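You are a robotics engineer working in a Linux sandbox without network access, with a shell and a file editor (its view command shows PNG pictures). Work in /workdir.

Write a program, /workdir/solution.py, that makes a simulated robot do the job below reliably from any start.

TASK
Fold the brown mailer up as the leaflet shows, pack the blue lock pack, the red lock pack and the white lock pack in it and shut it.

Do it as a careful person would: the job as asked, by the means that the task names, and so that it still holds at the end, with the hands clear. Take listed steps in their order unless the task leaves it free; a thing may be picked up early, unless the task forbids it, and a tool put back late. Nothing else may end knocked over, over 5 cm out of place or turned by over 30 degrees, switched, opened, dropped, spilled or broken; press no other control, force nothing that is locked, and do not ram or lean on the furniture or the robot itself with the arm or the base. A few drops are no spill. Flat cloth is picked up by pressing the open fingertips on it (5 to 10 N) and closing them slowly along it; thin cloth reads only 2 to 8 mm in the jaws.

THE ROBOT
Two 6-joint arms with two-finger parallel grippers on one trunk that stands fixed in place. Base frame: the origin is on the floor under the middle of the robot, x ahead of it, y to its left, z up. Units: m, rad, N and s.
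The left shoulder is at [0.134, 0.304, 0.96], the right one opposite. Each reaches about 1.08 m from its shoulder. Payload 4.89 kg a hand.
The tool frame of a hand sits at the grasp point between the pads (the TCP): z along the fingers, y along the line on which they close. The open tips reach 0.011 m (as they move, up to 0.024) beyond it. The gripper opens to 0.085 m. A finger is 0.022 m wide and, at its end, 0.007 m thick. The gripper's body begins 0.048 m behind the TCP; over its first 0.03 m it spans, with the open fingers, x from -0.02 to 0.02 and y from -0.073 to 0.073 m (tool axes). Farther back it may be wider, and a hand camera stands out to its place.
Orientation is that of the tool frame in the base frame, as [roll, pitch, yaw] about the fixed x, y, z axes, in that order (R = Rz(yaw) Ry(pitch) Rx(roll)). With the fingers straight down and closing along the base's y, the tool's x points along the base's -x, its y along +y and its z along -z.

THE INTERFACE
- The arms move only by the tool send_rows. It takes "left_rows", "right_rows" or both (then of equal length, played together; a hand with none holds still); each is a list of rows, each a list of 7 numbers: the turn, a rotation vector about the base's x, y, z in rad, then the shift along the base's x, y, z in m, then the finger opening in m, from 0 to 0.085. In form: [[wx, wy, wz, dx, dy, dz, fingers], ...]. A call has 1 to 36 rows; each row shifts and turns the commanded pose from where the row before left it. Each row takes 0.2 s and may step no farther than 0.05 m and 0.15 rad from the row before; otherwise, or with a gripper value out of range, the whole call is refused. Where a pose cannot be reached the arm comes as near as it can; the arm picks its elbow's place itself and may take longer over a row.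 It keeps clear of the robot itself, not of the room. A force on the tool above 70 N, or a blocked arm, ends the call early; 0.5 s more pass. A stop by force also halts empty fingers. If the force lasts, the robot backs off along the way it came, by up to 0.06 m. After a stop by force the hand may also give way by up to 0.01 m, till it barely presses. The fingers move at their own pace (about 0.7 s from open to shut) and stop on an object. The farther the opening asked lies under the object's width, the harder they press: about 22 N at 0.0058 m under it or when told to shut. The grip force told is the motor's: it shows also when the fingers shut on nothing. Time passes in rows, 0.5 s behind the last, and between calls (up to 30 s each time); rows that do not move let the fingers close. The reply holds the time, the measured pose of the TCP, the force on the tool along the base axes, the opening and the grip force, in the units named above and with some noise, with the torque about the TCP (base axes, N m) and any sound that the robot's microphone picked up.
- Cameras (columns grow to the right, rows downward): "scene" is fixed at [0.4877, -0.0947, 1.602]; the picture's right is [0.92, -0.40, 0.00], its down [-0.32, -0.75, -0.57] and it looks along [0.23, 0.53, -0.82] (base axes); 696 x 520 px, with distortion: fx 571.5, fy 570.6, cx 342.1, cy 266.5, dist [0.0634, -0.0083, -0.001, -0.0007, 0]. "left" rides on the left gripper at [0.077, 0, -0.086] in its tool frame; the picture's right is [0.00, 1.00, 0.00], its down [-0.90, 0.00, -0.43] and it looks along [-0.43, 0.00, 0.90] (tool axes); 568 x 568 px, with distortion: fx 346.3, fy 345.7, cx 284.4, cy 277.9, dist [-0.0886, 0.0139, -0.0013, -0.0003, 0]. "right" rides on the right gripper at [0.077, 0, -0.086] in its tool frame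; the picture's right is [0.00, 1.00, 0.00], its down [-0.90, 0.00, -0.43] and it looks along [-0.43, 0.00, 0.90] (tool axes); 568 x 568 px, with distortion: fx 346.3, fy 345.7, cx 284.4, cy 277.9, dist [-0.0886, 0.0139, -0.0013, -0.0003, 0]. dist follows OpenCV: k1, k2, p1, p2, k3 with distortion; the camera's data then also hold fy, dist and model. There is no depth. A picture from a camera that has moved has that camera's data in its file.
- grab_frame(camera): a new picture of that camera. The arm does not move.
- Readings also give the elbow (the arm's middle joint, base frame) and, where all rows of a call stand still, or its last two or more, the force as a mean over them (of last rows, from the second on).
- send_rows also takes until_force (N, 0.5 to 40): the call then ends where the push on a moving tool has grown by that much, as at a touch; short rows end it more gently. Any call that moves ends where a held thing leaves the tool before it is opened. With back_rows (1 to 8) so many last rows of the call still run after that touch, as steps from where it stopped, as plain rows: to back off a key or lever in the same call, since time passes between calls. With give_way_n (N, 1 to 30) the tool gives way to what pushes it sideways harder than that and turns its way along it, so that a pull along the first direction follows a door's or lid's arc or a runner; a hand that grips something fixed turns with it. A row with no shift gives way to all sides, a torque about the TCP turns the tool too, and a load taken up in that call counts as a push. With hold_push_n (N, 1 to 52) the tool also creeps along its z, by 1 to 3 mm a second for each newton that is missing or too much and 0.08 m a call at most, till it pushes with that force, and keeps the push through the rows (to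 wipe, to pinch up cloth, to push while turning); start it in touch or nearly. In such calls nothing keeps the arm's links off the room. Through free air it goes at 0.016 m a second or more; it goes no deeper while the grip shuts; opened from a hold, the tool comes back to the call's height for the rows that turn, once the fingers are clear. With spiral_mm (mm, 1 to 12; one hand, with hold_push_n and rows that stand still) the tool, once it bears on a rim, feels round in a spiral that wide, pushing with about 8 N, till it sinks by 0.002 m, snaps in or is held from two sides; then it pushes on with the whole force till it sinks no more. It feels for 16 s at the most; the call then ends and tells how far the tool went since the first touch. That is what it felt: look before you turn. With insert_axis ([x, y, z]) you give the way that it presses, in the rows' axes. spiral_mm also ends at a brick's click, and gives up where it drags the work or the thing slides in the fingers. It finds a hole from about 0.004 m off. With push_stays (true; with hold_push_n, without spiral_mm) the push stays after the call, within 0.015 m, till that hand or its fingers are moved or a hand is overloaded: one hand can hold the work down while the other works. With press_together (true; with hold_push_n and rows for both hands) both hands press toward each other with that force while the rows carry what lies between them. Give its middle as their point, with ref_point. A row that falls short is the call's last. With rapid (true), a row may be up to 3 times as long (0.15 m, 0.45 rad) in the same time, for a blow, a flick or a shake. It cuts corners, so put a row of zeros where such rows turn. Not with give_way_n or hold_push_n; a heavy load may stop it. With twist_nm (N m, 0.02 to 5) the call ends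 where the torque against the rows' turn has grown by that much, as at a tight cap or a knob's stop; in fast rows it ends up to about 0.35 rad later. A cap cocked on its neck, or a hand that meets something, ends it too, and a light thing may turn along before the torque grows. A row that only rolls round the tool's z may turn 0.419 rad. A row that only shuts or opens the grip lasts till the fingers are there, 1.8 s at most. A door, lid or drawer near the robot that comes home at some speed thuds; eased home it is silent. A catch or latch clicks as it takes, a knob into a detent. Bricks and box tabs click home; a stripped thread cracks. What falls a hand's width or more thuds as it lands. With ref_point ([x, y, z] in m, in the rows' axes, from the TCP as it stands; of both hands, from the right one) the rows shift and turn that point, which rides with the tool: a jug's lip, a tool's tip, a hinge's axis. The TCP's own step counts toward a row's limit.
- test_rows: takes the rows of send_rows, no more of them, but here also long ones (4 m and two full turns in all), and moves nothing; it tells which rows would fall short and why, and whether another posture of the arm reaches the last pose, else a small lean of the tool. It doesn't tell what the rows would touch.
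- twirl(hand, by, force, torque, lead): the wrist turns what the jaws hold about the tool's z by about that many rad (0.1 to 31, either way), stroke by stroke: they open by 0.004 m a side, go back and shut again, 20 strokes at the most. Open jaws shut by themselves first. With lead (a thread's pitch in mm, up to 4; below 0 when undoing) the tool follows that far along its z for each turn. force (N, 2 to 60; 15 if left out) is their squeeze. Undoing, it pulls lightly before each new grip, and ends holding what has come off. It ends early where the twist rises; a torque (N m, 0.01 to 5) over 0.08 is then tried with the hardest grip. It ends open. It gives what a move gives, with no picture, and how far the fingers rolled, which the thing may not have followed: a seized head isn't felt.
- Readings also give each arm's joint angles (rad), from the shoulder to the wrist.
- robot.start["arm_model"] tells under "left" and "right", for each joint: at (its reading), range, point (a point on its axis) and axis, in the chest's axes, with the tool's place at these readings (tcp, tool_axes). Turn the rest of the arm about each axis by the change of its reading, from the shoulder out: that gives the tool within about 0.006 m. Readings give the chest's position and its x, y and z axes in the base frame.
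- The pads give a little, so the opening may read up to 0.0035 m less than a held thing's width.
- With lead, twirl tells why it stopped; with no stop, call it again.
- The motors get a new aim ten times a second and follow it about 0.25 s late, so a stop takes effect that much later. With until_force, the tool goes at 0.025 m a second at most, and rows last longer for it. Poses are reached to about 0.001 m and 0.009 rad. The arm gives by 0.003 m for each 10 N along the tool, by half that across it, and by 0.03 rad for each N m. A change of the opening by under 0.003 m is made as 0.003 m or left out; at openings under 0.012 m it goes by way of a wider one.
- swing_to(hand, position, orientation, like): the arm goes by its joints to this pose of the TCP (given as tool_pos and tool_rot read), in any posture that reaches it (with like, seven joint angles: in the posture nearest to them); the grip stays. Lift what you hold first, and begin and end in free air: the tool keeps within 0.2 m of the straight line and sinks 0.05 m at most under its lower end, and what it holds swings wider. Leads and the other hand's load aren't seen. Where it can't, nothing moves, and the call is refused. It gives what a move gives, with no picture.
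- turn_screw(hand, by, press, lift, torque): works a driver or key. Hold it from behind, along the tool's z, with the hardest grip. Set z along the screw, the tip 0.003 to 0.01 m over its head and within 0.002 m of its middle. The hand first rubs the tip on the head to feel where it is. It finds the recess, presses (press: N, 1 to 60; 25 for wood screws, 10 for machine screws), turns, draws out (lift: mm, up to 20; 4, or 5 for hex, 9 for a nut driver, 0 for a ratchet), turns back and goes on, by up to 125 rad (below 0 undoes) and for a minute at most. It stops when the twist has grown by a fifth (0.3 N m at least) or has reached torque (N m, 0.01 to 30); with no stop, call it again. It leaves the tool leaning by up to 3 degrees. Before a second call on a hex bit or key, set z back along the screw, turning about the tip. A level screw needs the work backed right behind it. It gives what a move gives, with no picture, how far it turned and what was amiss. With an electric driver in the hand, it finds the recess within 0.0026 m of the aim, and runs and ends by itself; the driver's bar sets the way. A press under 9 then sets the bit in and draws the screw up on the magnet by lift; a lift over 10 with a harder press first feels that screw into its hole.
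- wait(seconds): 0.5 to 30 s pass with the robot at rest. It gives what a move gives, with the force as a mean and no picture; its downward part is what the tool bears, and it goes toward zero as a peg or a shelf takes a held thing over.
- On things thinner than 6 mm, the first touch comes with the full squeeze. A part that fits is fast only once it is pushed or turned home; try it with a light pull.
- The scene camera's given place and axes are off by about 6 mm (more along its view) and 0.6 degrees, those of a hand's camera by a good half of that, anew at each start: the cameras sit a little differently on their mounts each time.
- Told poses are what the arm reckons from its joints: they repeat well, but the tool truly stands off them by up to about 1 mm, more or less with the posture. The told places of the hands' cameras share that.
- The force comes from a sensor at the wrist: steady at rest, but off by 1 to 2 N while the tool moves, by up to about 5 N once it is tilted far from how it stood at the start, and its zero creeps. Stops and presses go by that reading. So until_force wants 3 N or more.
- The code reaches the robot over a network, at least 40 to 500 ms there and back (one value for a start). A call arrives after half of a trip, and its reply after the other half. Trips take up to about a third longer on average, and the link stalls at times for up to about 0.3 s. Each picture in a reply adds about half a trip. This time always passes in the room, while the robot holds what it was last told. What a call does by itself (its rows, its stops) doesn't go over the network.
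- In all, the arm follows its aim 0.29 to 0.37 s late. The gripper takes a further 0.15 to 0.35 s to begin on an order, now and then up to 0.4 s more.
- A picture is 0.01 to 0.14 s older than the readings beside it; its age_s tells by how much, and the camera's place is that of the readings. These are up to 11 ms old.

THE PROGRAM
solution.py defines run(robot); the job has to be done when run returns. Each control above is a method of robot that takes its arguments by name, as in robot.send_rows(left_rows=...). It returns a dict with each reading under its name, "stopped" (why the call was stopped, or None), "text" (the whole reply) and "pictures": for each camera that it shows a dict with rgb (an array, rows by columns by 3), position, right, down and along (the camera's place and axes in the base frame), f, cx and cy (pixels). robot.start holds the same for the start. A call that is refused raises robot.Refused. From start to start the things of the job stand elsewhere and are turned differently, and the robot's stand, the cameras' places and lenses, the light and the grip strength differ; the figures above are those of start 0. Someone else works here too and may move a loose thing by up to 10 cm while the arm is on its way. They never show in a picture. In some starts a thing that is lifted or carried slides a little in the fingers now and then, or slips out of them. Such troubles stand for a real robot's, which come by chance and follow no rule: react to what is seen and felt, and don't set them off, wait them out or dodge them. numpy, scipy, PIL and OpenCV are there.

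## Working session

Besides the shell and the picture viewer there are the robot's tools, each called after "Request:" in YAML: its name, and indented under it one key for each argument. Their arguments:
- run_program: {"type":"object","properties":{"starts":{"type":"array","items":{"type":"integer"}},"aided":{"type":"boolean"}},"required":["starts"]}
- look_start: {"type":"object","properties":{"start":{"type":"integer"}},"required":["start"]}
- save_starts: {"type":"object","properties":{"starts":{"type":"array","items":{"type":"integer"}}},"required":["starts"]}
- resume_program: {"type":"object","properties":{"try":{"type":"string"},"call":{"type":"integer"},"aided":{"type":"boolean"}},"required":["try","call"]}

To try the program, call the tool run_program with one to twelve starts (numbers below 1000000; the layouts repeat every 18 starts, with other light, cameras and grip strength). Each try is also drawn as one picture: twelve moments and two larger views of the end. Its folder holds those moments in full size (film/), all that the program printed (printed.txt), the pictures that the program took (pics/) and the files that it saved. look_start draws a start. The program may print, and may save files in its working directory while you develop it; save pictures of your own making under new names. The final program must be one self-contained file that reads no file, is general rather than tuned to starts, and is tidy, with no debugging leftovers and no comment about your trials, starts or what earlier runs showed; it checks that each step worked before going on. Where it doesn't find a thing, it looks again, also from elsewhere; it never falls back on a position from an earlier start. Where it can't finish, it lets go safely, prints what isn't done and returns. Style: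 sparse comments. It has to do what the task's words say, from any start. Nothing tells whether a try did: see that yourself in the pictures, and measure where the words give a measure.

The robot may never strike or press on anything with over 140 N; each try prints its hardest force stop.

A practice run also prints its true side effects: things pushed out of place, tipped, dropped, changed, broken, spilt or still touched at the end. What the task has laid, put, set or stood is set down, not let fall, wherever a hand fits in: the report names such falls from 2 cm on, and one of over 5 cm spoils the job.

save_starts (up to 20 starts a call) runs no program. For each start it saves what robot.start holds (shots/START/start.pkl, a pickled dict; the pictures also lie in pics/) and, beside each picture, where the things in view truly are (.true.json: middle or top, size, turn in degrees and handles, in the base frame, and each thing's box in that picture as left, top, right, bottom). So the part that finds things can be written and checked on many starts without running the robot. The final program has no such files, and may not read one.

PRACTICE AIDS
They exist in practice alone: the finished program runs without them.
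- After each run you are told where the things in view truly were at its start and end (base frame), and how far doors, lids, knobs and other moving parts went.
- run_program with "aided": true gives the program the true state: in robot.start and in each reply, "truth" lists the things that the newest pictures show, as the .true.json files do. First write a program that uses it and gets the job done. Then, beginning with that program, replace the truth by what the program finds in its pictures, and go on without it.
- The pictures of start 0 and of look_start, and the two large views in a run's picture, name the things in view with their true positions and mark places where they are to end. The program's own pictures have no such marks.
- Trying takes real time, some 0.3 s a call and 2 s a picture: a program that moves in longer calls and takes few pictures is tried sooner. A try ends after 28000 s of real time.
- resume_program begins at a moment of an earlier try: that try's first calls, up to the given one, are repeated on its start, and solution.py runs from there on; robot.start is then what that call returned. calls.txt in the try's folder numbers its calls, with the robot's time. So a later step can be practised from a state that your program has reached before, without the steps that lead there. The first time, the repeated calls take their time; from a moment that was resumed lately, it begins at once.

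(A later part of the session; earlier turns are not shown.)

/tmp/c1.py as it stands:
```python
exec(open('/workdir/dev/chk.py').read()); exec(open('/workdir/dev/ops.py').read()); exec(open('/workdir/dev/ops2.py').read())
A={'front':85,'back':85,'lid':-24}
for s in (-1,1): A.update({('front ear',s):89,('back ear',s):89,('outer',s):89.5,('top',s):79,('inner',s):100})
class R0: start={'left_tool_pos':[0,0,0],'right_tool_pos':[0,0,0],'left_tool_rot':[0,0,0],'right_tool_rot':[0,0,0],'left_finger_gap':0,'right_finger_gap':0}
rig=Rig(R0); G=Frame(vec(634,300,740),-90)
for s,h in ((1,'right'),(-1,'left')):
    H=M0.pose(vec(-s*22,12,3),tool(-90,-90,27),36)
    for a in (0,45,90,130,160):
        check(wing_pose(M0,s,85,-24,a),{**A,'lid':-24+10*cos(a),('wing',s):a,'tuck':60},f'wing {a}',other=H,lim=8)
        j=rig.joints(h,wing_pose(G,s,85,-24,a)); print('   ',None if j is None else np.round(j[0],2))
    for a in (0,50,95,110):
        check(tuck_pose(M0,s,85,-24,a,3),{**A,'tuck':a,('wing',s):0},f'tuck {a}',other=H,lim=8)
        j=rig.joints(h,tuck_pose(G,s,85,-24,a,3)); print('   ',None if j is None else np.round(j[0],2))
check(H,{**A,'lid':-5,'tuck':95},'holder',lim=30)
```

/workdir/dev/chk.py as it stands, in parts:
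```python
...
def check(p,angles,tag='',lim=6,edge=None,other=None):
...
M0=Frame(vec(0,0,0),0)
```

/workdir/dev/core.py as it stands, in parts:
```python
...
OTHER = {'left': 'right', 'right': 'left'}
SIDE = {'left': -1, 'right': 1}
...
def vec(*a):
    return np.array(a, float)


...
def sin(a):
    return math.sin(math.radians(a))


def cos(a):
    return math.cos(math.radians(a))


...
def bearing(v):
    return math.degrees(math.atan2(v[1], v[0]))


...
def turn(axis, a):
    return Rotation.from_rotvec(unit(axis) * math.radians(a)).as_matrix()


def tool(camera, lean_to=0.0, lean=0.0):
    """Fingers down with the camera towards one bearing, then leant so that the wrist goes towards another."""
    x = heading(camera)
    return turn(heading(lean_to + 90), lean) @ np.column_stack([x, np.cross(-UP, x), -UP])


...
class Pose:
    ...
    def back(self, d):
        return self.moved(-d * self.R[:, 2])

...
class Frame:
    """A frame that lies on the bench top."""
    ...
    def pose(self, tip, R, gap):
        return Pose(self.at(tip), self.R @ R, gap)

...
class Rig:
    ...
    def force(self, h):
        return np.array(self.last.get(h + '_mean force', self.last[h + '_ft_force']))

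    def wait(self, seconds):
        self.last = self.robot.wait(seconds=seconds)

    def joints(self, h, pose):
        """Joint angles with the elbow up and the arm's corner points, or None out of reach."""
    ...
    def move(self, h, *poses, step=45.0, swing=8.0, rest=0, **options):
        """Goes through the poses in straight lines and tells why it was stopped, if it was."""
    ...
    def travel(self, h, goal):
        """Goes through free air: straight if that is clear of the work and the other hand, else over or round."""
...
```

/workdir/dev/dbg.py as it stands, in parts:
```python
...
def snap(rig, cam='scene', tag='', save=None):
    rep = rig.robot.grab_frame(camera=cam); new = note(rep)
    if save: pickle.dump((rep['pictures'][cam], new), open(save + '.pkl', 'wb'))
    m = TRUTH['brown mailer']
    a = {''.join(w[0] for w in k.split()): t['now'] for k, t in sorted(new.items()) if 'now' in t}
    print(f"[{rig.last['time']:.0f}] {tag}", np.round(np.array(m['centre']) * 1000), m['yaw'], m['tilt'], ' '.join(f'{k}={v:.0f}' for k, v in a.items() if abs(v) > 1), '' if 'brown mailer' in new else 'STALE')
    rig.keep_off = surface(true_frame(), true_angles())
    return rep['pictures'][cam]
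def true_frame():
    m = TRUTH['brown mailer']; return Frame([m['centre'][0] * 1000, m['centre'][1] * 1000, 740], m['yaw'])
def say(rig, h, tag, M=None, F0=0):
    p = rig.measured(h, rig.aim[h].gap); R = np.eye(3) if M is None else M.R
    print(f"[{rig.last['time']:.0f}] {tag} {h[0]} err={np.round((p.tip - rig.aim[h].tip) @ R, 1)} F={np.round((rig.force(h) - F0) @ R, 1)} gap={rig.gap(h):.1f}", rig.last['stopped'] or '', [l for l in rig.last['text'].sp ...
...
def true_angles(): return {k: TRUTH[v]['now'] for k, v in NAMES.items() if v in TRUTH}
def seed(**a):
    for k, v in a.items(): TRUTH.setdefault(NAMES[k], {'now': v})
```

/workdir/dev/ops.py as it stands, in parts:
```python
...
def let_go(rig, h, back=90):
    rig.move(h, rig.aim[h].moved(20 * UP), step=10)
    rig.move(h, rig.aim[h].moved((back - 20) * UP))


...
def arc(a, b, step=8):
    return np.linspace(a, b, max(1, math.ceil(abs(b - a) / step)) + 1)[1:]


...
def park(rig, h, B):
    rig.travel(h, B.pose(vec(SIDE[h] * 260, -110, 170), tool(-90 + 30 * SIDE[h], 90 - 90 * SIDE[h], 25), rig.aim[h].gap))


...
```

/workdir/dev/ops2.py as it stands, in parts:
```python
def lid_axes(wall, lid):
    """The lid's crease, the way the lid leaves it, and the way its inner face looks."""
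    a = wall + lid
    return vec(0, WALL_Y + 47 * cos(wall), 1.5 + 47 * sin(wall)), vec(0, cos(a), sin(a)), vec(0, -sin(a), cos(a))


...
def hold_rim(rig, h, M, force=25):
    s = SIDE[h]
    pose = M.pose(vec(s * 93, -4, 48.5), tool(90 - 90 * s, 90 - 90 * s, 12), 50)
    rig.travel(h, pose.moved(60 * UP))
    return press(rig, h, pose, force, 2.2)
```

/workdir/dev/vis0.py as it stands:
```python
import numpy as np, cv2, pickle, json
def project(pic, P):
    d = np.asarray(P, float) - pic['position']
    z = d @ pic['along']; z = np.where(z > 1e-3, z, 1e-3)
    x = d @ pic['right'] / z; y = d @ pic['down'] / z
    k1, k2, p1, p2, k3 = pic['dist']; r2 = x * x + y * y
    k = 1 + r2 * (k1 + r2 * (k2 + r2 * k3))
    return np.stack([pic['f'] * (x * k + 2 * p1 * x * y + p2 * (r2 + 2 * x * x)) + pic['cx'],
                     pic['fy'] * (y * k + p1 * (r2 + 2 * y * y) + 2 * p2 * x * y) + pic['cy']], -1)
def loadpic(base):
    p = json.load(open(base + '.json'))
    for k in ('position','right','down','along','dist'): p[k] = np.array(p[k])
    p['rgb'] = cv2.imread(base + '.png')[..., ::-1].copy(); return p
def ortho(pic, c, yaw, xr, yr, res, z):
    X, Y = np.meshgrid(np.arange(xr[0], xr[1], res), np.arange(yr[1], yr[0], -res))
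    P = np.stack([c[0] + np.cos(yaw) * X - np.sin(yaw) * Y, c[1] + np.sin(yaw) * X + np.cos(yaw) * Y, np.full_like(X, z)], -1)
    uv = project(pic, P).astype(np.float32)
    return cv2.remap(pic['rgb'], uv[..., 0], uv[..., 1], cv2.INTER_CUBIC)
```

```bash
cd /workdir; cat runs/027_start0/printed.txt | cut -c1-200 | sed -E 's/(lbe|lfe|rbe|rfe|low|row)=(89|90) //g' | head -48
```

```text
[355]  [587. 299. 741.] -90.0 0 liw=100 lwt=79 riw=100 rwt=78 
[355]  [587. 299. 741.] -90.0 0 liw=100 lwt=79 riw=100 rwt=78 
[362] pinch l err=[-0.3 -0.3 -0.1] F=[0.3 0.1 0.4] gap=2.7  
[368] carried [634. 300. 741.] -90.0 0 fw=85 liw=100 lwt=79 l=-24 riw=100 rwt=80 tf=-1 
SOUND heard: click
press left 13.0 23.9
[376] rim l err=[ 0.8  0.3 10.3] F=[-0.9 -0.2 23.7] gap=52.1  
[376]  [634. 300. 743.] -90.0 1 bw=88 fw=88 liw=95 lwt=84 l=-24 riw=99 tf=-1 
[376]  [634. 300. 743.] -90.0 1 bw=88 fw=88 liw=95 lwt=84 l=-24 riw=99 tf=-1 
resume after stopped in row 2 (left hand): the held thing left the tool; 
[381] rim left [634. 300. 741.] -90.0 0 bw=88 fw=88 liw=95 lwt=84 l=-24 rwt=80 tf=-1 
press left 12.6 25.3
[392] held [634. 300. 741.] -90.0 0 bw=88 fw=88 liw=95 lwt=84 l=-24 riw=99 rwt=80 
[399] 30 r err=[ 0.3  0.  -0.3] F=[-0.1  1.9 -1.9] gap=0.0  
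[399]  [634. 300. 741.] -90.0 0 bw=92 fw=88 liw=95 lwt=84 l=-10 riw=99 rlw=16 rwt=80 
[399]  [634. 300. 741.] -90.0 0 bw=92 fw=88 liw=95 lwt=84 l=-10 riw=99 rlw=16 rwt=80 
[401] 60 r err=[ 0.7  0.4 -0.2] F=[ 1.5  1.3 -1.3] gap=0.0  
[401]  [634. 300. 741.] -90.0 0 bw=92 fw=88 liw=95 lwt=84 l=-10 riw=99 rlw=43 rwt=80 
[401]  [634. 300. 741.] -90.0 0 bw=92 fw=88 liw=95 lwt=84 l=-10 riw=99 rlw=43 rwt=80 
[404] 90 r err=[ 0.4 -0.4 -0.3] F=[ 1.8  0.3 -0.8] gap=0.0  
[404]  [634. 300. 741.] -90.0 0 bw=92 fw=88 liw=95 lwt=84 l=-16 riw=99 rlw=86 rwt=80 
[404]  [634. 300. 741.] -90.0 0 bw=92 fw=88 liw=95 lwt=84 l=-16 riw=99 rlw=86 rwt=80 
[406] 125 r err=[ 0.5 -0.8  0.6] F=[ 3.  -0.9  0. ] gap=0.0  
[406]  [635. 300. 741.] -89.0 0 bw=91 fw=88 liw=95 lwt=84 l=-24 riw=99 rlw=130 rwt=80 
[406]  [635. 300. 741.] -89.0 0 bw=91 fw=88 liw=95 lwt=84 l=-24 riw=99 rlw=130 rwt=80 
[408] 160 r err=[ 0.2 -0.9  0.6] F=[ 1.  -1.1  1. ] gap=0.0  
[408]  [635. 300. 741.] -89.0 0 bw=88 fw=89 liw=95 lwt=84 l=-30 riw=99 rlw=159 rwt=80 
[408]  [635. 300. 741.] -89.0 0 bw=88 fw=89 liw=95 lwt=84 l=-30 riw=99 rlw=159 rwt=80 
[410] 170 r err=[ 0.7 -0.7 -0.6] F=[ 0.3 -1.4  0.9] gap=0.0  
[410]  [635. 300. 741.] -89.0 0 bw=88 fw=89 liw=95 lwt=84 l=-30 rlw=170 rwt=80 tf=-1 
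[410]  [635. 300. 741.] -89.0 0 bw=88 fw=89 liw=95 lwt=84 l=-30 rlw=170 rwt=80 tf=-1 
[420] wing done [635. 300. 741.] -89.0 0 bw=88 fw=89 liw=95 lwt=84 l=-25 riw=99 rlw=101 rwt=80 
resume after stopped in row 2 (left hand): the held thing left the tool; 
[431]  [635. 300. 741.] -89.0 0 fw=89 liw=95 lwt=84 riw=99 rlw=101 rwt=80 
press right 16.8 24.6
[442] held [635. 301. 741.] -89.0 0 bw=88 fw=89 liw=95 lwt=84 l=-25 riw=99 rlw=101 rwt=80 
[451]  [635. 301. 741.] -89.0 0 bw=88 fw=89 liw=95 lwt=84 l=-25 riw=99 rwt=80 tf=-1 
[454] 40 l err=[ 0.4 -0.7  0.3] F=[ 0.1 -0.9  0.4] gap=8.4  
[454]  [635. 301. 741.] -89.0 0 bw=89 fw=89 liw=95 lwt=84 l=-20 riw=99 rwt=80 tf=20 
[454]  [635. 301. 741.] -89.0 0 bw=89 fw=89 liw=95 lwt=84 l=-20 riw=99 rlw=101 rwt=80 tf=20 
[457] 80 l err=[ 0.5 -0.4  1.5] F=[-0.7 -0.2  4.6] gap=4.9  
[457]  [635. 301. 741.] -89.0 0 bw=89 fw=89 liw=95 lwt=84 l=-22 riw=99 rwt=80 tf=71 
[457]  [635. 301. 741.] -89.0 0 bw=89 fw=89 liw=95 lwt=84 l=-22 riw=99 rwt=80 tf=71 
[460] 115 l err=[ 0.3 -1.   2.5] F=[ 0.3 -0.2  6.1] gap=2.7  
[460]  [635. 301. 741.] -89.0 0 bw=89 fw=89 liw=95 llw=-13 lwt=84 l=-21 riw=99 rwt=80 tf=111 
[460]  [635. 301. 741.] -89.0 0 bw=89 fw=89 liw=95 llw=-13 lwt=84 l=-21 riw=99 rwt=80 tf=111 
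[473] tuck done [635. 301. 741.] -89.0 0 bw=89 fw=89 liw=95 llw=-1 lwt=84 l=-22 riw=99 rwt=80 
[473]  [635. 301. 741.] -89.0 0 bw=89 fw=89 liw=95 llw=-1 lwt=84 l=-22 riw=99 rwt=80 
```

```bash
cd /workdir
cat >> dev/ops2.py <<'E'


def lid_fork(M, s, wall, lid, tuck, gap=None, slant=None):
    """The open hand astride the tuck's crease: the rear fingertip on the lid, the front one on the tuck."""
    hinge, along, inner = lid_axes(wall, lid)
    rear = vec(-27.5, -1.5)
    span = 21 * vec(cos(tuck), sin(tuck)) + 1.5 * vec(sin(tuck), -cos(tuck)) - rear
    gap, slant = gap or np.linalg.norm(span), bearing(span) if slant is None else slant
    middle = rear + gap / 2 * vec(cos(slant), sin(slant))
    R = turn((1, 0, 0), wall + lid + slant - 180) @ tool(90 - 90 * s)
    return M.pose(hinge + vec(s * 25, 0, 0) + (89.5 + middle[0]) * along + middle[1] * inner, R, gap)


def shut(rig, h, M, wall, lid):
    s, o = SIDE[h], OTHER[h]
    ready = lid_fork(M, s, wall, lid - 10, 0, 72, 88)
    rig.travel(h, ready.back(75))
    rig.move(h, ready, step=25); F0 = rig.force(h); snap(rig, h, 'ready')
    rig.move(h, *[lid_fork(M, s, 90, a, 0, 72, np.interp(a, [lid - 10, 45], [88, 26])) for a in arc(lid - 10, 45)], rest=3); say(rig, h, 'lid 45', M, F0); snap(rig, h); snap(rig, o)
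    rig.move(h, *[lid_fork(M, s, 90, 45, 0, g, 26) for g in arc(72, 46, 4.5)], rest=2)
    rig.move(h, *[lid_fork(M, s, 90, 45, a) for a in (58, 58, 75, 75, 88, 88, 98, 98, 108, 108)], rest=3); say(rig, h, 'tuck', M, F0); snap(rig, h); snap(rig, o)
    rig.move(h, *[lid_fork(M, s, 90, a, 108) for a in arc(45, 64, 4)], rest=3); say(rig, h, 'entry', M, F0); snap(rig, h); snap(rig, o)
    rig.move(h, *[lid_fork(M, s, 90, a, 108) for a in arc(64, 72, 4)], rest=3); say(rig, h, 'in', M, F0); snap(rig, h); snap(rig, o)
    gap = rig.aim[h].gap
    rig.move(h, *[lid_fork(M, s, 90, np.interp(a, [0, 46], [84, 72]), 108, gap, a) for a in arc(46, 0, 6)], rest=3); say(rig, h, 'over', M, F0); snap(rig, h); snap(rig, o)
    for z in (55, 51, 48, 45, 42):
        rig.move(h, M.pose(vec(s * 10, -20, z), tool(90 - 90 * s), gap), step=3, rest=3); say(rig, h, z, M, F0); snap(rig, h)
        if rig.force(h)[2] - F0[2] > 14: break
    rig.wait(3)
    let_go(rig, h); snap(rig, h, 'left'); rig.wait(5); snap(rig, h, 'left')
E
cat > dev/t7.py <<'E'

def run(robot):
    rig = Rig(robot); seed(front=89, back=88, lid=-23, tuck=58); snap(rig, 'left'); snap(rig)
    near, far = 'left', 'right'; s = SIDE[near]
    B = Frame(vec(572, 300, 740), -90)
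    hold_rim(rig, far, true_frame()); say(rig, far, 'rim'); snap(rig, far); A = true_angles()
    shut(rig, near, true_frame(), A['back'], A['lid'])
    park(rig, near, B); let_go(rig, far); snap(rig, far); park(rig, far, B); snap(rig)
E
dev/mk.sh core.py model.py dbg.py ops.py ops2.py t7.py; tail -2 runs/027_start0/calls.txt
cat > /tmp/c2.py <<'E'
exec(open('/tmp/c1.py').read().split('for s,h in')[0])
s=-1;h='left'; A.update({'front':89,'back':89,('wing',1):100,('wing',-1):100})
H=M0.pose(vec(93,-4,48.5+2.3),tool(0,0,12),50)
for lid,t,g,sl in ((-33,58,72,88),(0,58,72,62),(45,58,72,26),(45,58,None,None),(45,108,None,None),(64,108,None,None),(72,108,None,None),(78,95,31.3,23),(84,92,31.3,0)):
    p=lid_fork(M0,s,89,lid,t,g,sl); a={**A,'lid':max(lid,-23),'tuck':t}
    check(p,a,f'{lid} {t} gap {p.gap:.1f}',other=H,lim=8); check(H,a,'    H',lim=5)
    j=rig.joints(h,lid_fork(G,s,89,lid,t,g,sl)); print('   ',None if j is None else np.round(j[0],2))
E
python3 /tmp/c2.py
```

```text
318 513.2 s send_rows
319 513.3 s grab_frame
-33 58 gap 72.0 [-25.  54. 120.] OTHER:75
    H [93. -4. 51.] f+1~top+1:2 f-1~top+1:2 f+1~outer+1:3 f-1~outer+1:3 f+1~inner+1:3 f-1~inner+1:3
    [-0.05  0.85  1.02  1.24  1.6  -1.61]
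0 58 gap 72.0 [-25.  18. 128.] f+1~lid:0 OTHER:59
    H [93. -4. 51.] f+1~top+1:2 f-1~top+1:2 f+1~outer+1:3 f-1~outer+1:3 f+1~inner+1:3 f-1~inner+1:3
    [-0.05  0.67  1.31  1.47  1.6  -1.62]
45 58 gap 72.0 [-25. -29. 106.] f+1~lid:-0 OTHER:35
    H [93. -4. 51.] f+1~top+1:2 f-1~top+1:2 f+1~outer+1:3 f-1~outer+1:3 f+1~inner+1:3 f-1~inner+1:3
    [-0.06  0.5   1.64  1.79  1.59 -1.63]
45 58 gap 44.0 [-25. -15. 102.] f+1~lid:0 f-1~tuck:0 OTHER:37
    H [93. -4. 51.] f+1~top+1:2 f-1~top+1:2 f+1~outer+1:3 f-1~outer+1:3 f+1~inner+1:3 f-1~inner+1:3
    [-0.06  0.54  1.57  1.74  1.59 -1.63]
45 108 gap 31.4 [-25. -10.  95.] f-1~tuck:-0 f+1~lid:-0 OTHER:36
    H [93. -4. 51.] f+1~top+1:2 f-1~top+1:2 f+1~outer+1:3 f-1~outer+1:3 f+1~inner+1:3 f-1~inner+1:3
    [-0.07  0.39  1.87  2.23  1.57 -1.64]
64 108 gap 31.4 [-25. -22.  73.] f-1~tuck:-0 f+1~lid:-0 OTHER:37
    H [93. -4. 51.] f+1~top+1:2 f-1~top+1:2 f+1~outer+1:3 f-1~outer+1:3 f+1~inner+1:3 f-1~inner+1:3 f-1~wing+1:4
    [-0.08  0.35  2.19  2.84  1.55 -1.65]
72 108 gap 31.4 [-25. -25.  63.] f-1~tuck:-0 f+1~lid:-0 f-1~front:6 OTHER:47
    H [93. -4. 51.] f+1~top+1:2 f-1~top+1:2 f+1~outer+1:3 f-1~outer+1:3 f+1~inner+1:3 f-1~inner+1:3 f-1~wing+1:4
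    [-0.09  0.39  2.3   3.13  1.53 -1.65]
78 95 gap 31.3 [-25. -28.  61.] f+1~lid:-0 f-1~tuck:1 f-1~lid:5 OTHER:31
    H [93. -4. 51.] f+1~top+1:2 f-1~top+1:2 f+1~outer+1:3 f-1~outer+1:3 f+1~inner+1:3 f-1~inner+1:3 f-1~wing+1:4
    [-0.08  0.37  2.12  2.66  1.56 -1.65]
84 92 gap 31.3 [-25. -30.  59.] f+1~lid:-0 f-1~tuck:3 f-1~lid:4 OTHER:29
    H [93. -4. 51.] f+1~top+1:2 f-1~top+1:2 f+1~outer+1:3 f-1~outer+1:3 f+1~inner+1:3 f-1~inner+1:3 f-1~wing+1:4 f+1~wing+1:4
    [-0.07  0.45  1.88  2.2   1.58 -1.64]
```

Request:
resume_program:
  try: "027_start0"
  call: 319
  aided: true

```text
start 0: the program ran to its end; ended at 582 s after 51 calls; force stops 0; side effects: none; picture: runs/028_start0/film.png
truly, at the start (base frame, m): brown mailer middle [0.656, 0.376, 0.741], turned -103.0 degrees; blue lock pack middle [0.774, 0.618, 0.751], turned -153.0 degrees; brown mailer inside top [0.66, 0.376, 0.743], turned -103.0 degrees; red lock pack middle [0.704, 0.088, 0.751], turned 175.0 degrees; white lock pack middle [0.865, 0.224, 0.751], turned -52.0 degrees; brown mailer left front ear middle [0.612, 0.493, 0.741], turned to -0.0 degrees (shut 90.0, open 0.0); brown mailer left wall top middle [0.686, 0.512, 0.741], turned to -0.0 degrees (shut 90.0, open 0.0); brown mailer left inner wall middle [0.692, 0.537, 0.741], turned to 0.0 degrees (shut 90.0, open 0.0); brown mailer left outer wall middle [0.68, 0.486, 0.741], turned to -0.0 degrees (shut 90.0, open 0.0); brown mailer front wall middle [0.588, 0.392, 0.741], turned to 0.0 degrees (shut 90.0, open 0.0); brown mailer left back ear middle [0.745, 0.464, 0.741], turned to 0.0 degrees (shut 90.0, open 0.0); brown mailer right front ear middle [0.566, 0.289, 0.741], turned to -0.0 degrees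 (shut 90.0, open 0.0); brown mailer back wall middle [0.724, 0.361, 0.741], turned to -0.0 degrees (shut 90.0, open 0.0); black rotor middle [0.667, -0.035, 0.749], turned -78.0 degrees; brown mailer right inner wall middle [0.62, 0.215, 0.741], turned to 0.0 degrees (shut 90.0, open 0.0); brown mailer right outer wall middle [0.632, 0.267, 0.741], turned to -0.0 degrees (shut 90.0, open 0.0)
truly, at the end (base frame, m): brown mailer middle [0.638, 0.301, 0.741], turned -89.0 degrees; blue lock pack middle [0.774, 0.618, 0.751], turned -153.0 degrees; brown mailer inside top [0.642, 0.301, 0.743], turned -89.0 degrees; red lock pack middle [0.697, 0.088, 0.751], turned 176.0 degrees; white lock pack middle [0.865, 0.224, 0.751], turned -52.0 degrees; black rotor middle [0.667, -0.035, 0.749], turned -78.0 degrees; brown mailer left wall top middle [0.637, 0.386, 0.789], turned to 84.3 degrees (shut 90.0, open 0.0); brown mailer right wall top middle [0.639, 0.216, 0.789], turned to 82.3 degrees (shut 90.0, open 0.0); brown mailer left outer wall middle [0.637, 0.39, 0.765], turned to 89.4 degrees (shut 90.0, open 0.0); brown mailer right outer wall middle [0.639, 0.213, 0.765], turned to 89.4 degrees (shut 90.0, open 0.0); brown mailer left inner wall middle [0.637, 0.383, 0.766], turned to 94.8 degrees (shut 90.0, open 0.0); brown mailer right inner wall middle [0.639, 0.22, 0.767], turned to 96.7 degrees (shut 90.0, open 0.0); brown mailer left lid wing middle [0.638, 0.375, 0.77], turned to 101.5 degrees (shut 90.0, open 0.0); brown mailer right lid wing middle [0.64, 0.227, 0.77], turned to 100.5 degrees (shut 90.0, open 0.0); brown mailer front wall middle [0.591, 0.3, 0.765], turned to 89.3 degrees (shut 90.0, open 0.0); brown mailer tuck flap middle [0.594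, 0.3, 0.764], turned to 87.9 degrees (shut 90.0, open 0.0)
truly, parts that move: brown mailer left front ear turns from 90 (shut) to 0 (open) degrees: -0 at the start, -0 to 89.3 on the way, 89.3 at the end; brown mailer left wall top turns from 90 (shut) to 0 (open) degrees: -0 at the start, -0 to 84.3 on the way, 84.3 at the end; brown mailer left inner wall turns from 90 (shut) to 0 (open) degrees: 0 at the start, 0 to 100.3 on the way, 94.8 at the end; brown mailer left outer wall turns from 90 (shut) to 0 (open) degrees: -0 at the start, -0 to 89.4 on the way, 89.4 at the end; brown mailer front wall turns from 90 (shut) to 0 (open) degrees: 0 at the start, 0 to 89.4 on the way, 89.3 at the end; brown mailer left back ear turns from 90 (shut) to 0 (open) degrees: 0 at the start, 0 to 89.4 on the way, 89.3 at the end; brown mailer right front ear turns from 90 (shut) to 0 (open) degrees: -0 at the start, -0 to 90.1 on the way, 90.1 at the end; brown mailer back wall turns from 90 (shut) to 0 (open) degrees: -0 at the start, -0 to 91.6 on the way, 91.1 at the end
rlw=101 row=90 rwt=82 tf=58 
[541] tuck l err=[ 0.9 -1.1  0.8] F=[-0.1 -3.3  3.8] gap=31.9  
[541]  [638. 301. 741.] -89.0 0 bw=91 fw=89 lfe=89 liw=95 llw=102 lwt=84 l=44 rlw=101 row=90 rwt=82 tf=103 
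[541]  [638. 301. 741.] -89.0 0 bw=91 fw=89 lfe=89 liw=95 llw=102 lwt=84 l=44 rlw=101 row=90 rwt=82 tf=103 
[544] entry l err=[ 1.2 -1.   0.4] F=[ 1.  -2.3  2.2] gap=32.3  
[544]  [638. 301. 741.] -89.0 0 fw=89 lfe=89 llw=102 lwt=84 l=62 rfe=90 riw=97 rlw=101 row=90 rwt=82 tf=104 
[544]  [638. 301. 741.] -89.0 0 fw=89 lfe=89 llw=102 lwt=84 l=62 rfe=90 riw=97 rlw=101 row=90 rwt=82 tf=104 
[546] in l err=[ 1.5 -0.4  0.7] F=[-0.6 -3.2  2. ] gap=32.3  
[546]  [638. 301. 741.] -89.0 0 fw=89 lfe=89 llw=102 lwt=84 l=70 rfe=90 riw=97 rlw=101 row=90 rwt=82 tf=104 
[546]  [638. 301. 741.] -89.0 0 fw=89 lfe=89 llw=102 lwt=84 l=70 rfe=90 riw=97 rlw=101 row=90 rwt=82 tf=104 
[549] over l err=[ 1.4 -0.3  1. ] F=[-1.2 -0.2  1.9] gap=31.2  
[549]  [638. 301. 741.] -89.0 0 fw=89 lfe=89 liw=95 llw=102 lwt=84 l=82 riw=97 rlw=101 row=90 rwt=82 tf=97 
[549]  [638. 301. 741.] -89.0 0 fw=89 lfe=89 liw=95 llw=102 lwt=84 l=82 riw=97 rlw=101 row=90 rwt=82 tf=97 
[552] 55 l err=[ 0.8 -0.4  0.4] F=[-0.9 -0.5  0.2] gap=31.2  
[552]  [638. 301. 741.] -89.0 0 bw=91 fw=89 liw=95 llw=102 lwt=84 l=86 riw=97 rlw=101 row=90 rwt=82 tf=93 
[554] 51 l err=[ 1.3 -0.4  0.8] F=[-0.1  0.4  1.4] gap=30.8  
[554]  [638. 301. 741.] -89.0 0 bw=91 fw=89 liw=95 llw=102 lwt=84 l=88 riw=97 rlw=101 row=90 rwt=82 tf=91 
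[556] 48 l err=[ 1.2 -0.3  0.7] F=[ 0.3 -0.7  2.7] gap=31.2  
[556]  [638. 301. 741.] -89.0 0 bw=91 fw=89 llw=102 lwt=84 l=91 rfe=90 riw=97 rlw=101 row=90 rwt=82 tf=89 
[558] 45 l err=[ 1.1 -0.3  2.5] F=[-0.2 -0.7  5.5] gap=31.2  
[558]  [638. 301. 741.] -89.0 0 bw=91 fw=89 llw=102 lwt=84 l=92 rfe=90 riw=97 rlw=101 row=90 rwt=82 tf=88 
[560] 42 l err=[1.  2.  4.4] F=[-0.4  0.8 10.2] gap=32.3  
[560]  [638. 301. 741.] -89.0 0 bw=92 fw=89 llw=102 lwt=84 l=92 rfe=90 riw=97 rlw=101 row=90 rwt=82 tf=88 
[566] left [638. 301. 742.] -89.0 0 bw=91 fw=89 liw=95 llw=102 lwt=84 l=92 riw=97 rlw=101 row=90 rwt=82 tf=88 
[572] left [638. 301. 742.] -89.0 0 bw=91 fw=89 liw=95 llw=102 lwt=84 l=92 riw=97 rlw=100 row=90 rwt=82 tf=88 
resume after stopped in row 2 (right hand): the held thing left the tool;
[580]  [638. 301. 741.] -89.0 0 bw=91 fw=89 liw=95 llw=102 lwt=84 l=92 riw=97 rlw=100 row=89 rwt=82 tf=88 
[582]  [638. 301. 741.] -89.0 0 fw=89 liw=95 llw=102 low=89 lwt=84 riw=97 rlw=100 row=89 rwt=82 tf=88
```

```bash
cd /workdir; cat runs/028_start0/printed.txt | cut -c1-200 | sed -E 's/(lbe|lfe|rbe|rfe|low|row)=(89|90) //g' | head -12
```

```text
[513]  [635. 300. 741.] -89.0 0 liw=95 llw=102 lwt=84 riw=99 rlw=101 rwt=80 
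[513]  [635. 300. 741.] -89.0 0 liw=95 llw=102 lwt=84 riw=99 rlw=101 rwt=80 
SOUND heard: click
press right 17.6 23.0
[526] rim r err=[ 1.3  1.1 14.2] F=[-5.2 -1.5 22.6] gap=52.4  
[526]  [638. 301. 741.] -89.0 0 bw=89 fw=89 liw=95 llw=102 lwt=84 l=-22 riw=97 rlw=101 rwt=82 tf=58 
[531] ready [638. 301. 742.] -89.0 0 bw=89 fw=89 liw=95 llw=102 lwt=84 l=-22 rlw=101 rwt=82 tf=58 
[535] lid 45 l err=[0.4 0.5 0.6] F=[-0.2  3.5  0.5] gap=73.3  
[535]  [638. 301. 741.] -89.0 0 fw=89 liw=95 llw=102 lwt=84 l=40 rlw=101 rwt=82 tf=58 
[535]  [638. 301. 741.] -89.0 0 fw=89 liw=95 llw=102 lwt=84 l=40 rlw=101 rwt=82 tf=58 
[541] tuck l err=[ 0.9 -1.1  0.8] F=[-0.1 -3.3  3.8] gap=31.9  
[541]  [638. 301. 741.] -89.0 0 bw=91 fw=89 liw=95 llw=102 lwt=84 l=44 rlw=101 rwt=82 tf=103 
```

View /workdir/runs/028_start0/film.png

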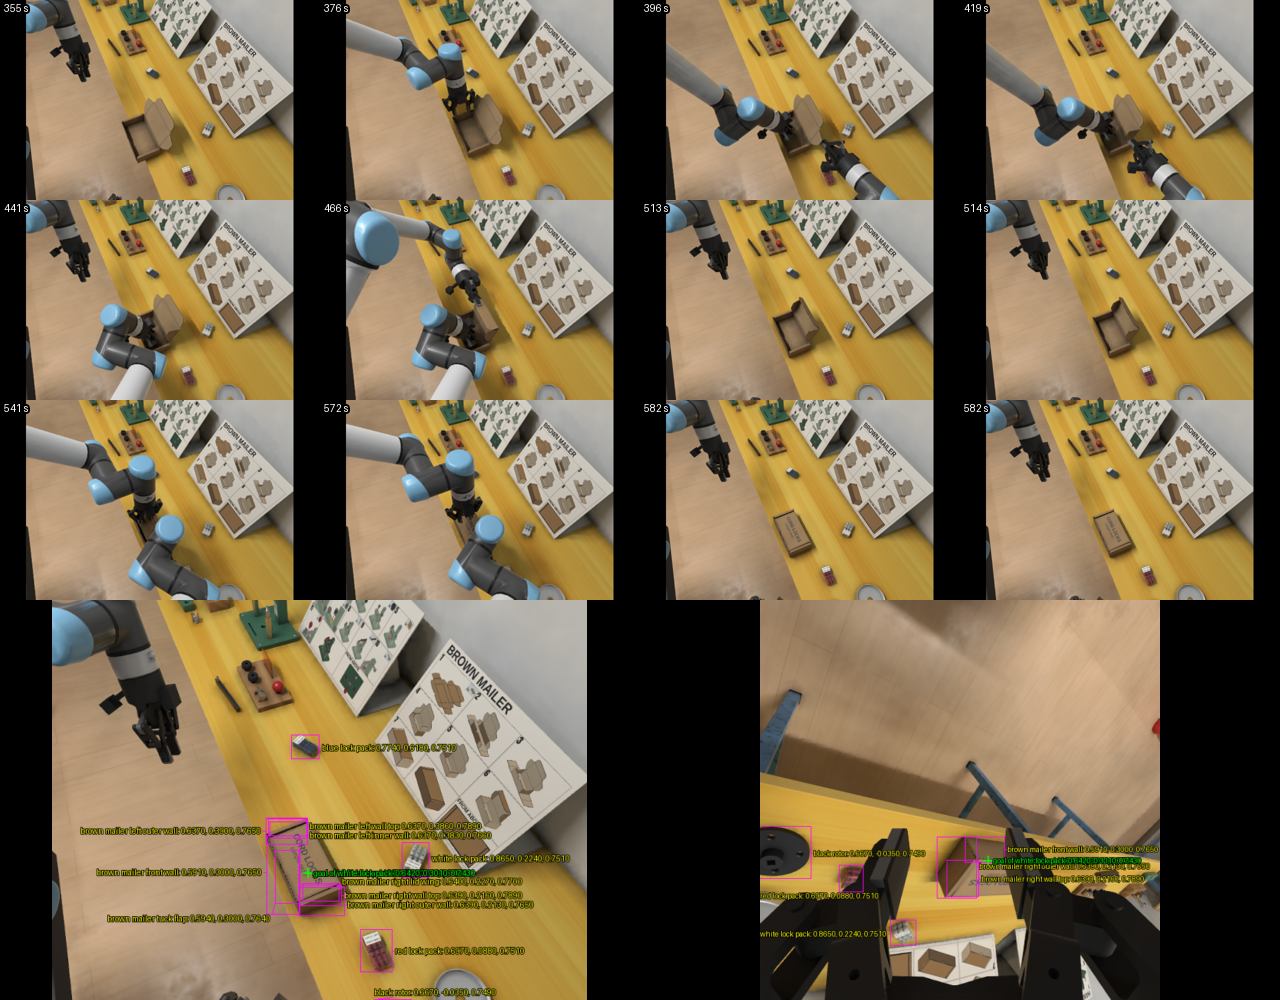

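```bash
cd /workdir
python3 - <<'E'
import json,glob,numpy as np,pickle
for k in range(18):
    T={}
    for c in ('scene','left','right'):
        d=json.load(open(glob.glob(f'shots/{k}/pics/000_{c}.true.json')[0]))
        d=d.get('things',d) if isinstance(d,dict) else d
        for t in d: T[t['name']]=t
    s=pickle.load(open(f'shots/{k}/start.pkl','rb'))
    f=lambda n:'-' if n not in T else f"{T[n]['centre'][0]*1000:.0f},{T[n]['centre'][1]*1000:.0f}/{T[n].get('yaw',0):.0f}"
    m=T.get('brown mailer',{})
    print(k,'M',f('brown mailer'),m.get('centre',[0,0,0])[2],m.get('size'),'b',f('blue lock pack'),'r',f('red lock pack'),'w',f('white lock pack'),[ (n,f(n)) for n in T if 'mailer' not in n and 'pack' not in n][:3],'L',np.round(np.array(s['left_tool_pos'])*1000),'R',np.round(np.array(s['right_tool_pos'])*1000), np.round(s['chest position'],3))
E
```

```text
0 M 656,376/-103 0.741 [0.176, 0.093, 0.003] b 774,618/-153 r 704,88/175 w 865,224/-52 [('black rotor', '667,-35/-78')] L [520. 553. 996.] R [ 472.   50. 1070.] [0.   0.   0.96]
1 M 859,-258/45 0.741 [0.176, 0.093, 0.003] b 1023,-69/84 r 593,-337/-80 w 616,-461/-163 [('black rotor', '447,-496/-123'), ('round metal liner', '532,-595/-135'), ('white baffle ring', '359,-599/-135')] L [5.610e+02 1.000e+00 1.009e+03] R [ 466. -472. 1051.] [0.   0.   0.96]
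2 M 718,323/-89 0.741 [0.176, 0.093, 0.003] b 888,533/10 r 863,27/-157 w 794,117/163 [('black rotor', '667,-85/-78'), ('white baffle ring', '677,-220/-90'), ('round metal liner', '797,-95/-90')] L [ 492.  467. 1012.] R [ 558.  -50. 1078.] [-0.    0.    0.96]
3 M 685,381/-106 0.741 [0.176, 0.093, 0.003] b 685,636/92 r 858,133/82 w 734,122/-166 [('black rotor', '667,-35/-78')] L [ 525.  525. 1002.] R [ 559.   37. 1065.] [-0.    0.    0.96]
4 M 749,363/129 0.741 [0.176, 0.093, 0.003] b 835,676/10 r 790,9/37 w 752,118/116 [('black rotor', '667,-85/-78'), ('white baffle ring', '677,-220/-90'), ('round metal liner', '797,-95/-90')] L [ 438.  508. 1068.] R [ 560.  -34. 1040.] [-0.   -0.    0.96]
5 M 720,390/-77 0.741 [0.176, 0.093, 0.003] b 803,596/151 r 691,117/-94 w 862,104/145 [('black rotor', '667,-85/-78'), ('white baffle ring', '677,-220/-90'), ('round metal liner', '797,-95/-90')] L [ 521.  568. 1027.] R [ 559.  -43. 1029.] [ 0.   -0.    0.96]
6 M 720,-356/-122 0.741 [0.176, 0.093, 0.003] b 803,-62/107 r 752,-640/-12 w 838,-621/-159 [('pivot pin', '729,33/90'), ('steel press lever', '649,83/-172'), ('red lever ball', '782,30/90')] L [ 557.  -65. 1077.] R [ 438. -578. 1055.] [0.   0.   0.96]
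7 M 708,392/-118 0.741 [0.176, 0.093, 0.003] b 904,606/-155 r 809,154/105 w 793,64/-61 [('black rotor', '667,-35/-78'), ('white baffle ring', '677,-170/-90'), ('round metal liner', '797,-45/-90')] L [ 502.  575. 1050.] R [560.  -5. 979.] [0.   0.   0.96]
8 M 698,365/-62 0.741 [0.176, 0.093, 0.003] b 769,622/-116 r 677,97/90 w 846,156/-170 [('black rotor', '667,15/-78'), ('white baffle ring', '677,-120/-90'), ('round metal liner', '797,5/-90')] L [ 401.  508. 1054.] R [ 560.   22. 1072.] [-0.    0.    0.96]
9 M 676,362/-111 0.741 [0.176, 0.093, 0.003] b 882,507/-107 r 800,132/79 w 639,108/-134 [('black rotor', '667,-35/-78'), ('white baffle ring', '677,-170/-90')] L [ 546.  502. 1033.] R [ 559.   41. 1026.] [0.   0.   0.96]
10 M 665,336/-101 0.741 [0.176, 0.093, 0.003] b 829,575/-55 r 794,70/123 w 931,16/-49 [('black rotor', '667,-85/-78'), ('white baffle ring', '677,-220/-90'), ('round metal liner', '797,-95/-90')] L [ 486.  480. 1031.] R [643. -74. 996.] [-0.    0.    0.96]
11 M 747,-244/-95 0.741 [0.176, 0.093, 0.003] b 935,-77/172 r 590,-411/-164 w 657,-485/38 [('round metal liner', '532,-595/-135'), ('black rotor', '447,-496/-123'), ('clear drum', '450,-719/-135')] L [ 560.   15. 1043.] R [ 533. -546. 1071.] [-0.    0.    0.96]
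12 M 813,315/84 0.741 [0.176, 0.093, 0.003] b 748,558/-107 r 635,147/-152 w 738,69/35 [('black rotor', '667,-35/-78'), ('white baffle ring', '677,-170/-90')] L [ 548.  437. 1005.] R [ 561.  -10. 1075.] [ 0.   -0.    0.96]
13 M 840,-271/22 0.741 [0.176, 0.093, 0.003] b 1009,-33/115 r 596,-307/130 w 737,-522/-144 [('black rotor', '518,-426/-123'), ('white baffle ring', '429,-528/-135'), ('round metal liner', '602,-525/-135')] L [ 560.   -6. 1070.] R [ 493. -454.  998.] [0.   0.   0.96]
14 M 789,-205/-125 0.741 [0.176, 0.093, 0.003] b 1004,-103/36 r 552,-335/-66 w 692,-456/51 [('black rotor', '447,-496/-123'), ('white baffle ring', '358,-599/-135'), ('round metal liner', '532,-595/-135')] L [606. 107. 981.] R [ 424. -431. 1011.] [ 0.   -0.    0.96]
15 M 691,405/-89 0.741 [0.176, 0.093, 0.003] b 782,668/137 r 793,66/-29 w 859,170/-157 [('black rotor', '667,-35/-78'), ('white baffle ring', '677,-170/-90'), ('pivot pin', '729,832/90')] L [532. 598. 978.] R [ 560.  -26. 1046.] [-0.    0.    0.96]
16 M 716,-356/-60 0.741 [0.176, 0.093, 0.003] b 837,-91/100 r 852,-619/21 w 663,-603/-175 [('pivot pin', '729,33/90'), ('steel press lever', '649,83/-172'), ('black thumb nut', '733,155/90')] L [ 559.  -44. 1016.] R [ 395. -489.  981.] [0.   0.   0.96]
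17 M 680,409/-117 0.741 [0.176, 0.093, 0.003] b 815,626/-42 r 740,155/-113 w 838,147/96 [('black rotor', '667,15/-78'), ('white baffle ring', '677,-120/-90'), ('round metal liner', '797,5/-90')] L [ 492.  600. 1022.] R [ 561.  -12. 1043.] [0.   0.   0.96]
```

```bash
cd /workdir; python3 - <<'E'
import sys; sys.path.insert(0,'dev')
from vis0 import *
ims=[]
for k in range(18):
    p=loadpic(f'shots/{k}/pics/000_scene')
    im=ortho(p,(0.75,0.0),-np.pi/2,(-0.85,0.85),(-0.45,0.45),0.003,0.74)[...,::-1].copy()
    cv2.putText(im,str(k),(4,20),0,.7,(0,0,255),2); ims.append(im)
cv2.imwrite('dev/lay.png',np.vstack([np.hstack(ims[i:i+3]) for i in range(0,18,3)]))
E
```

```text
(no output)
```

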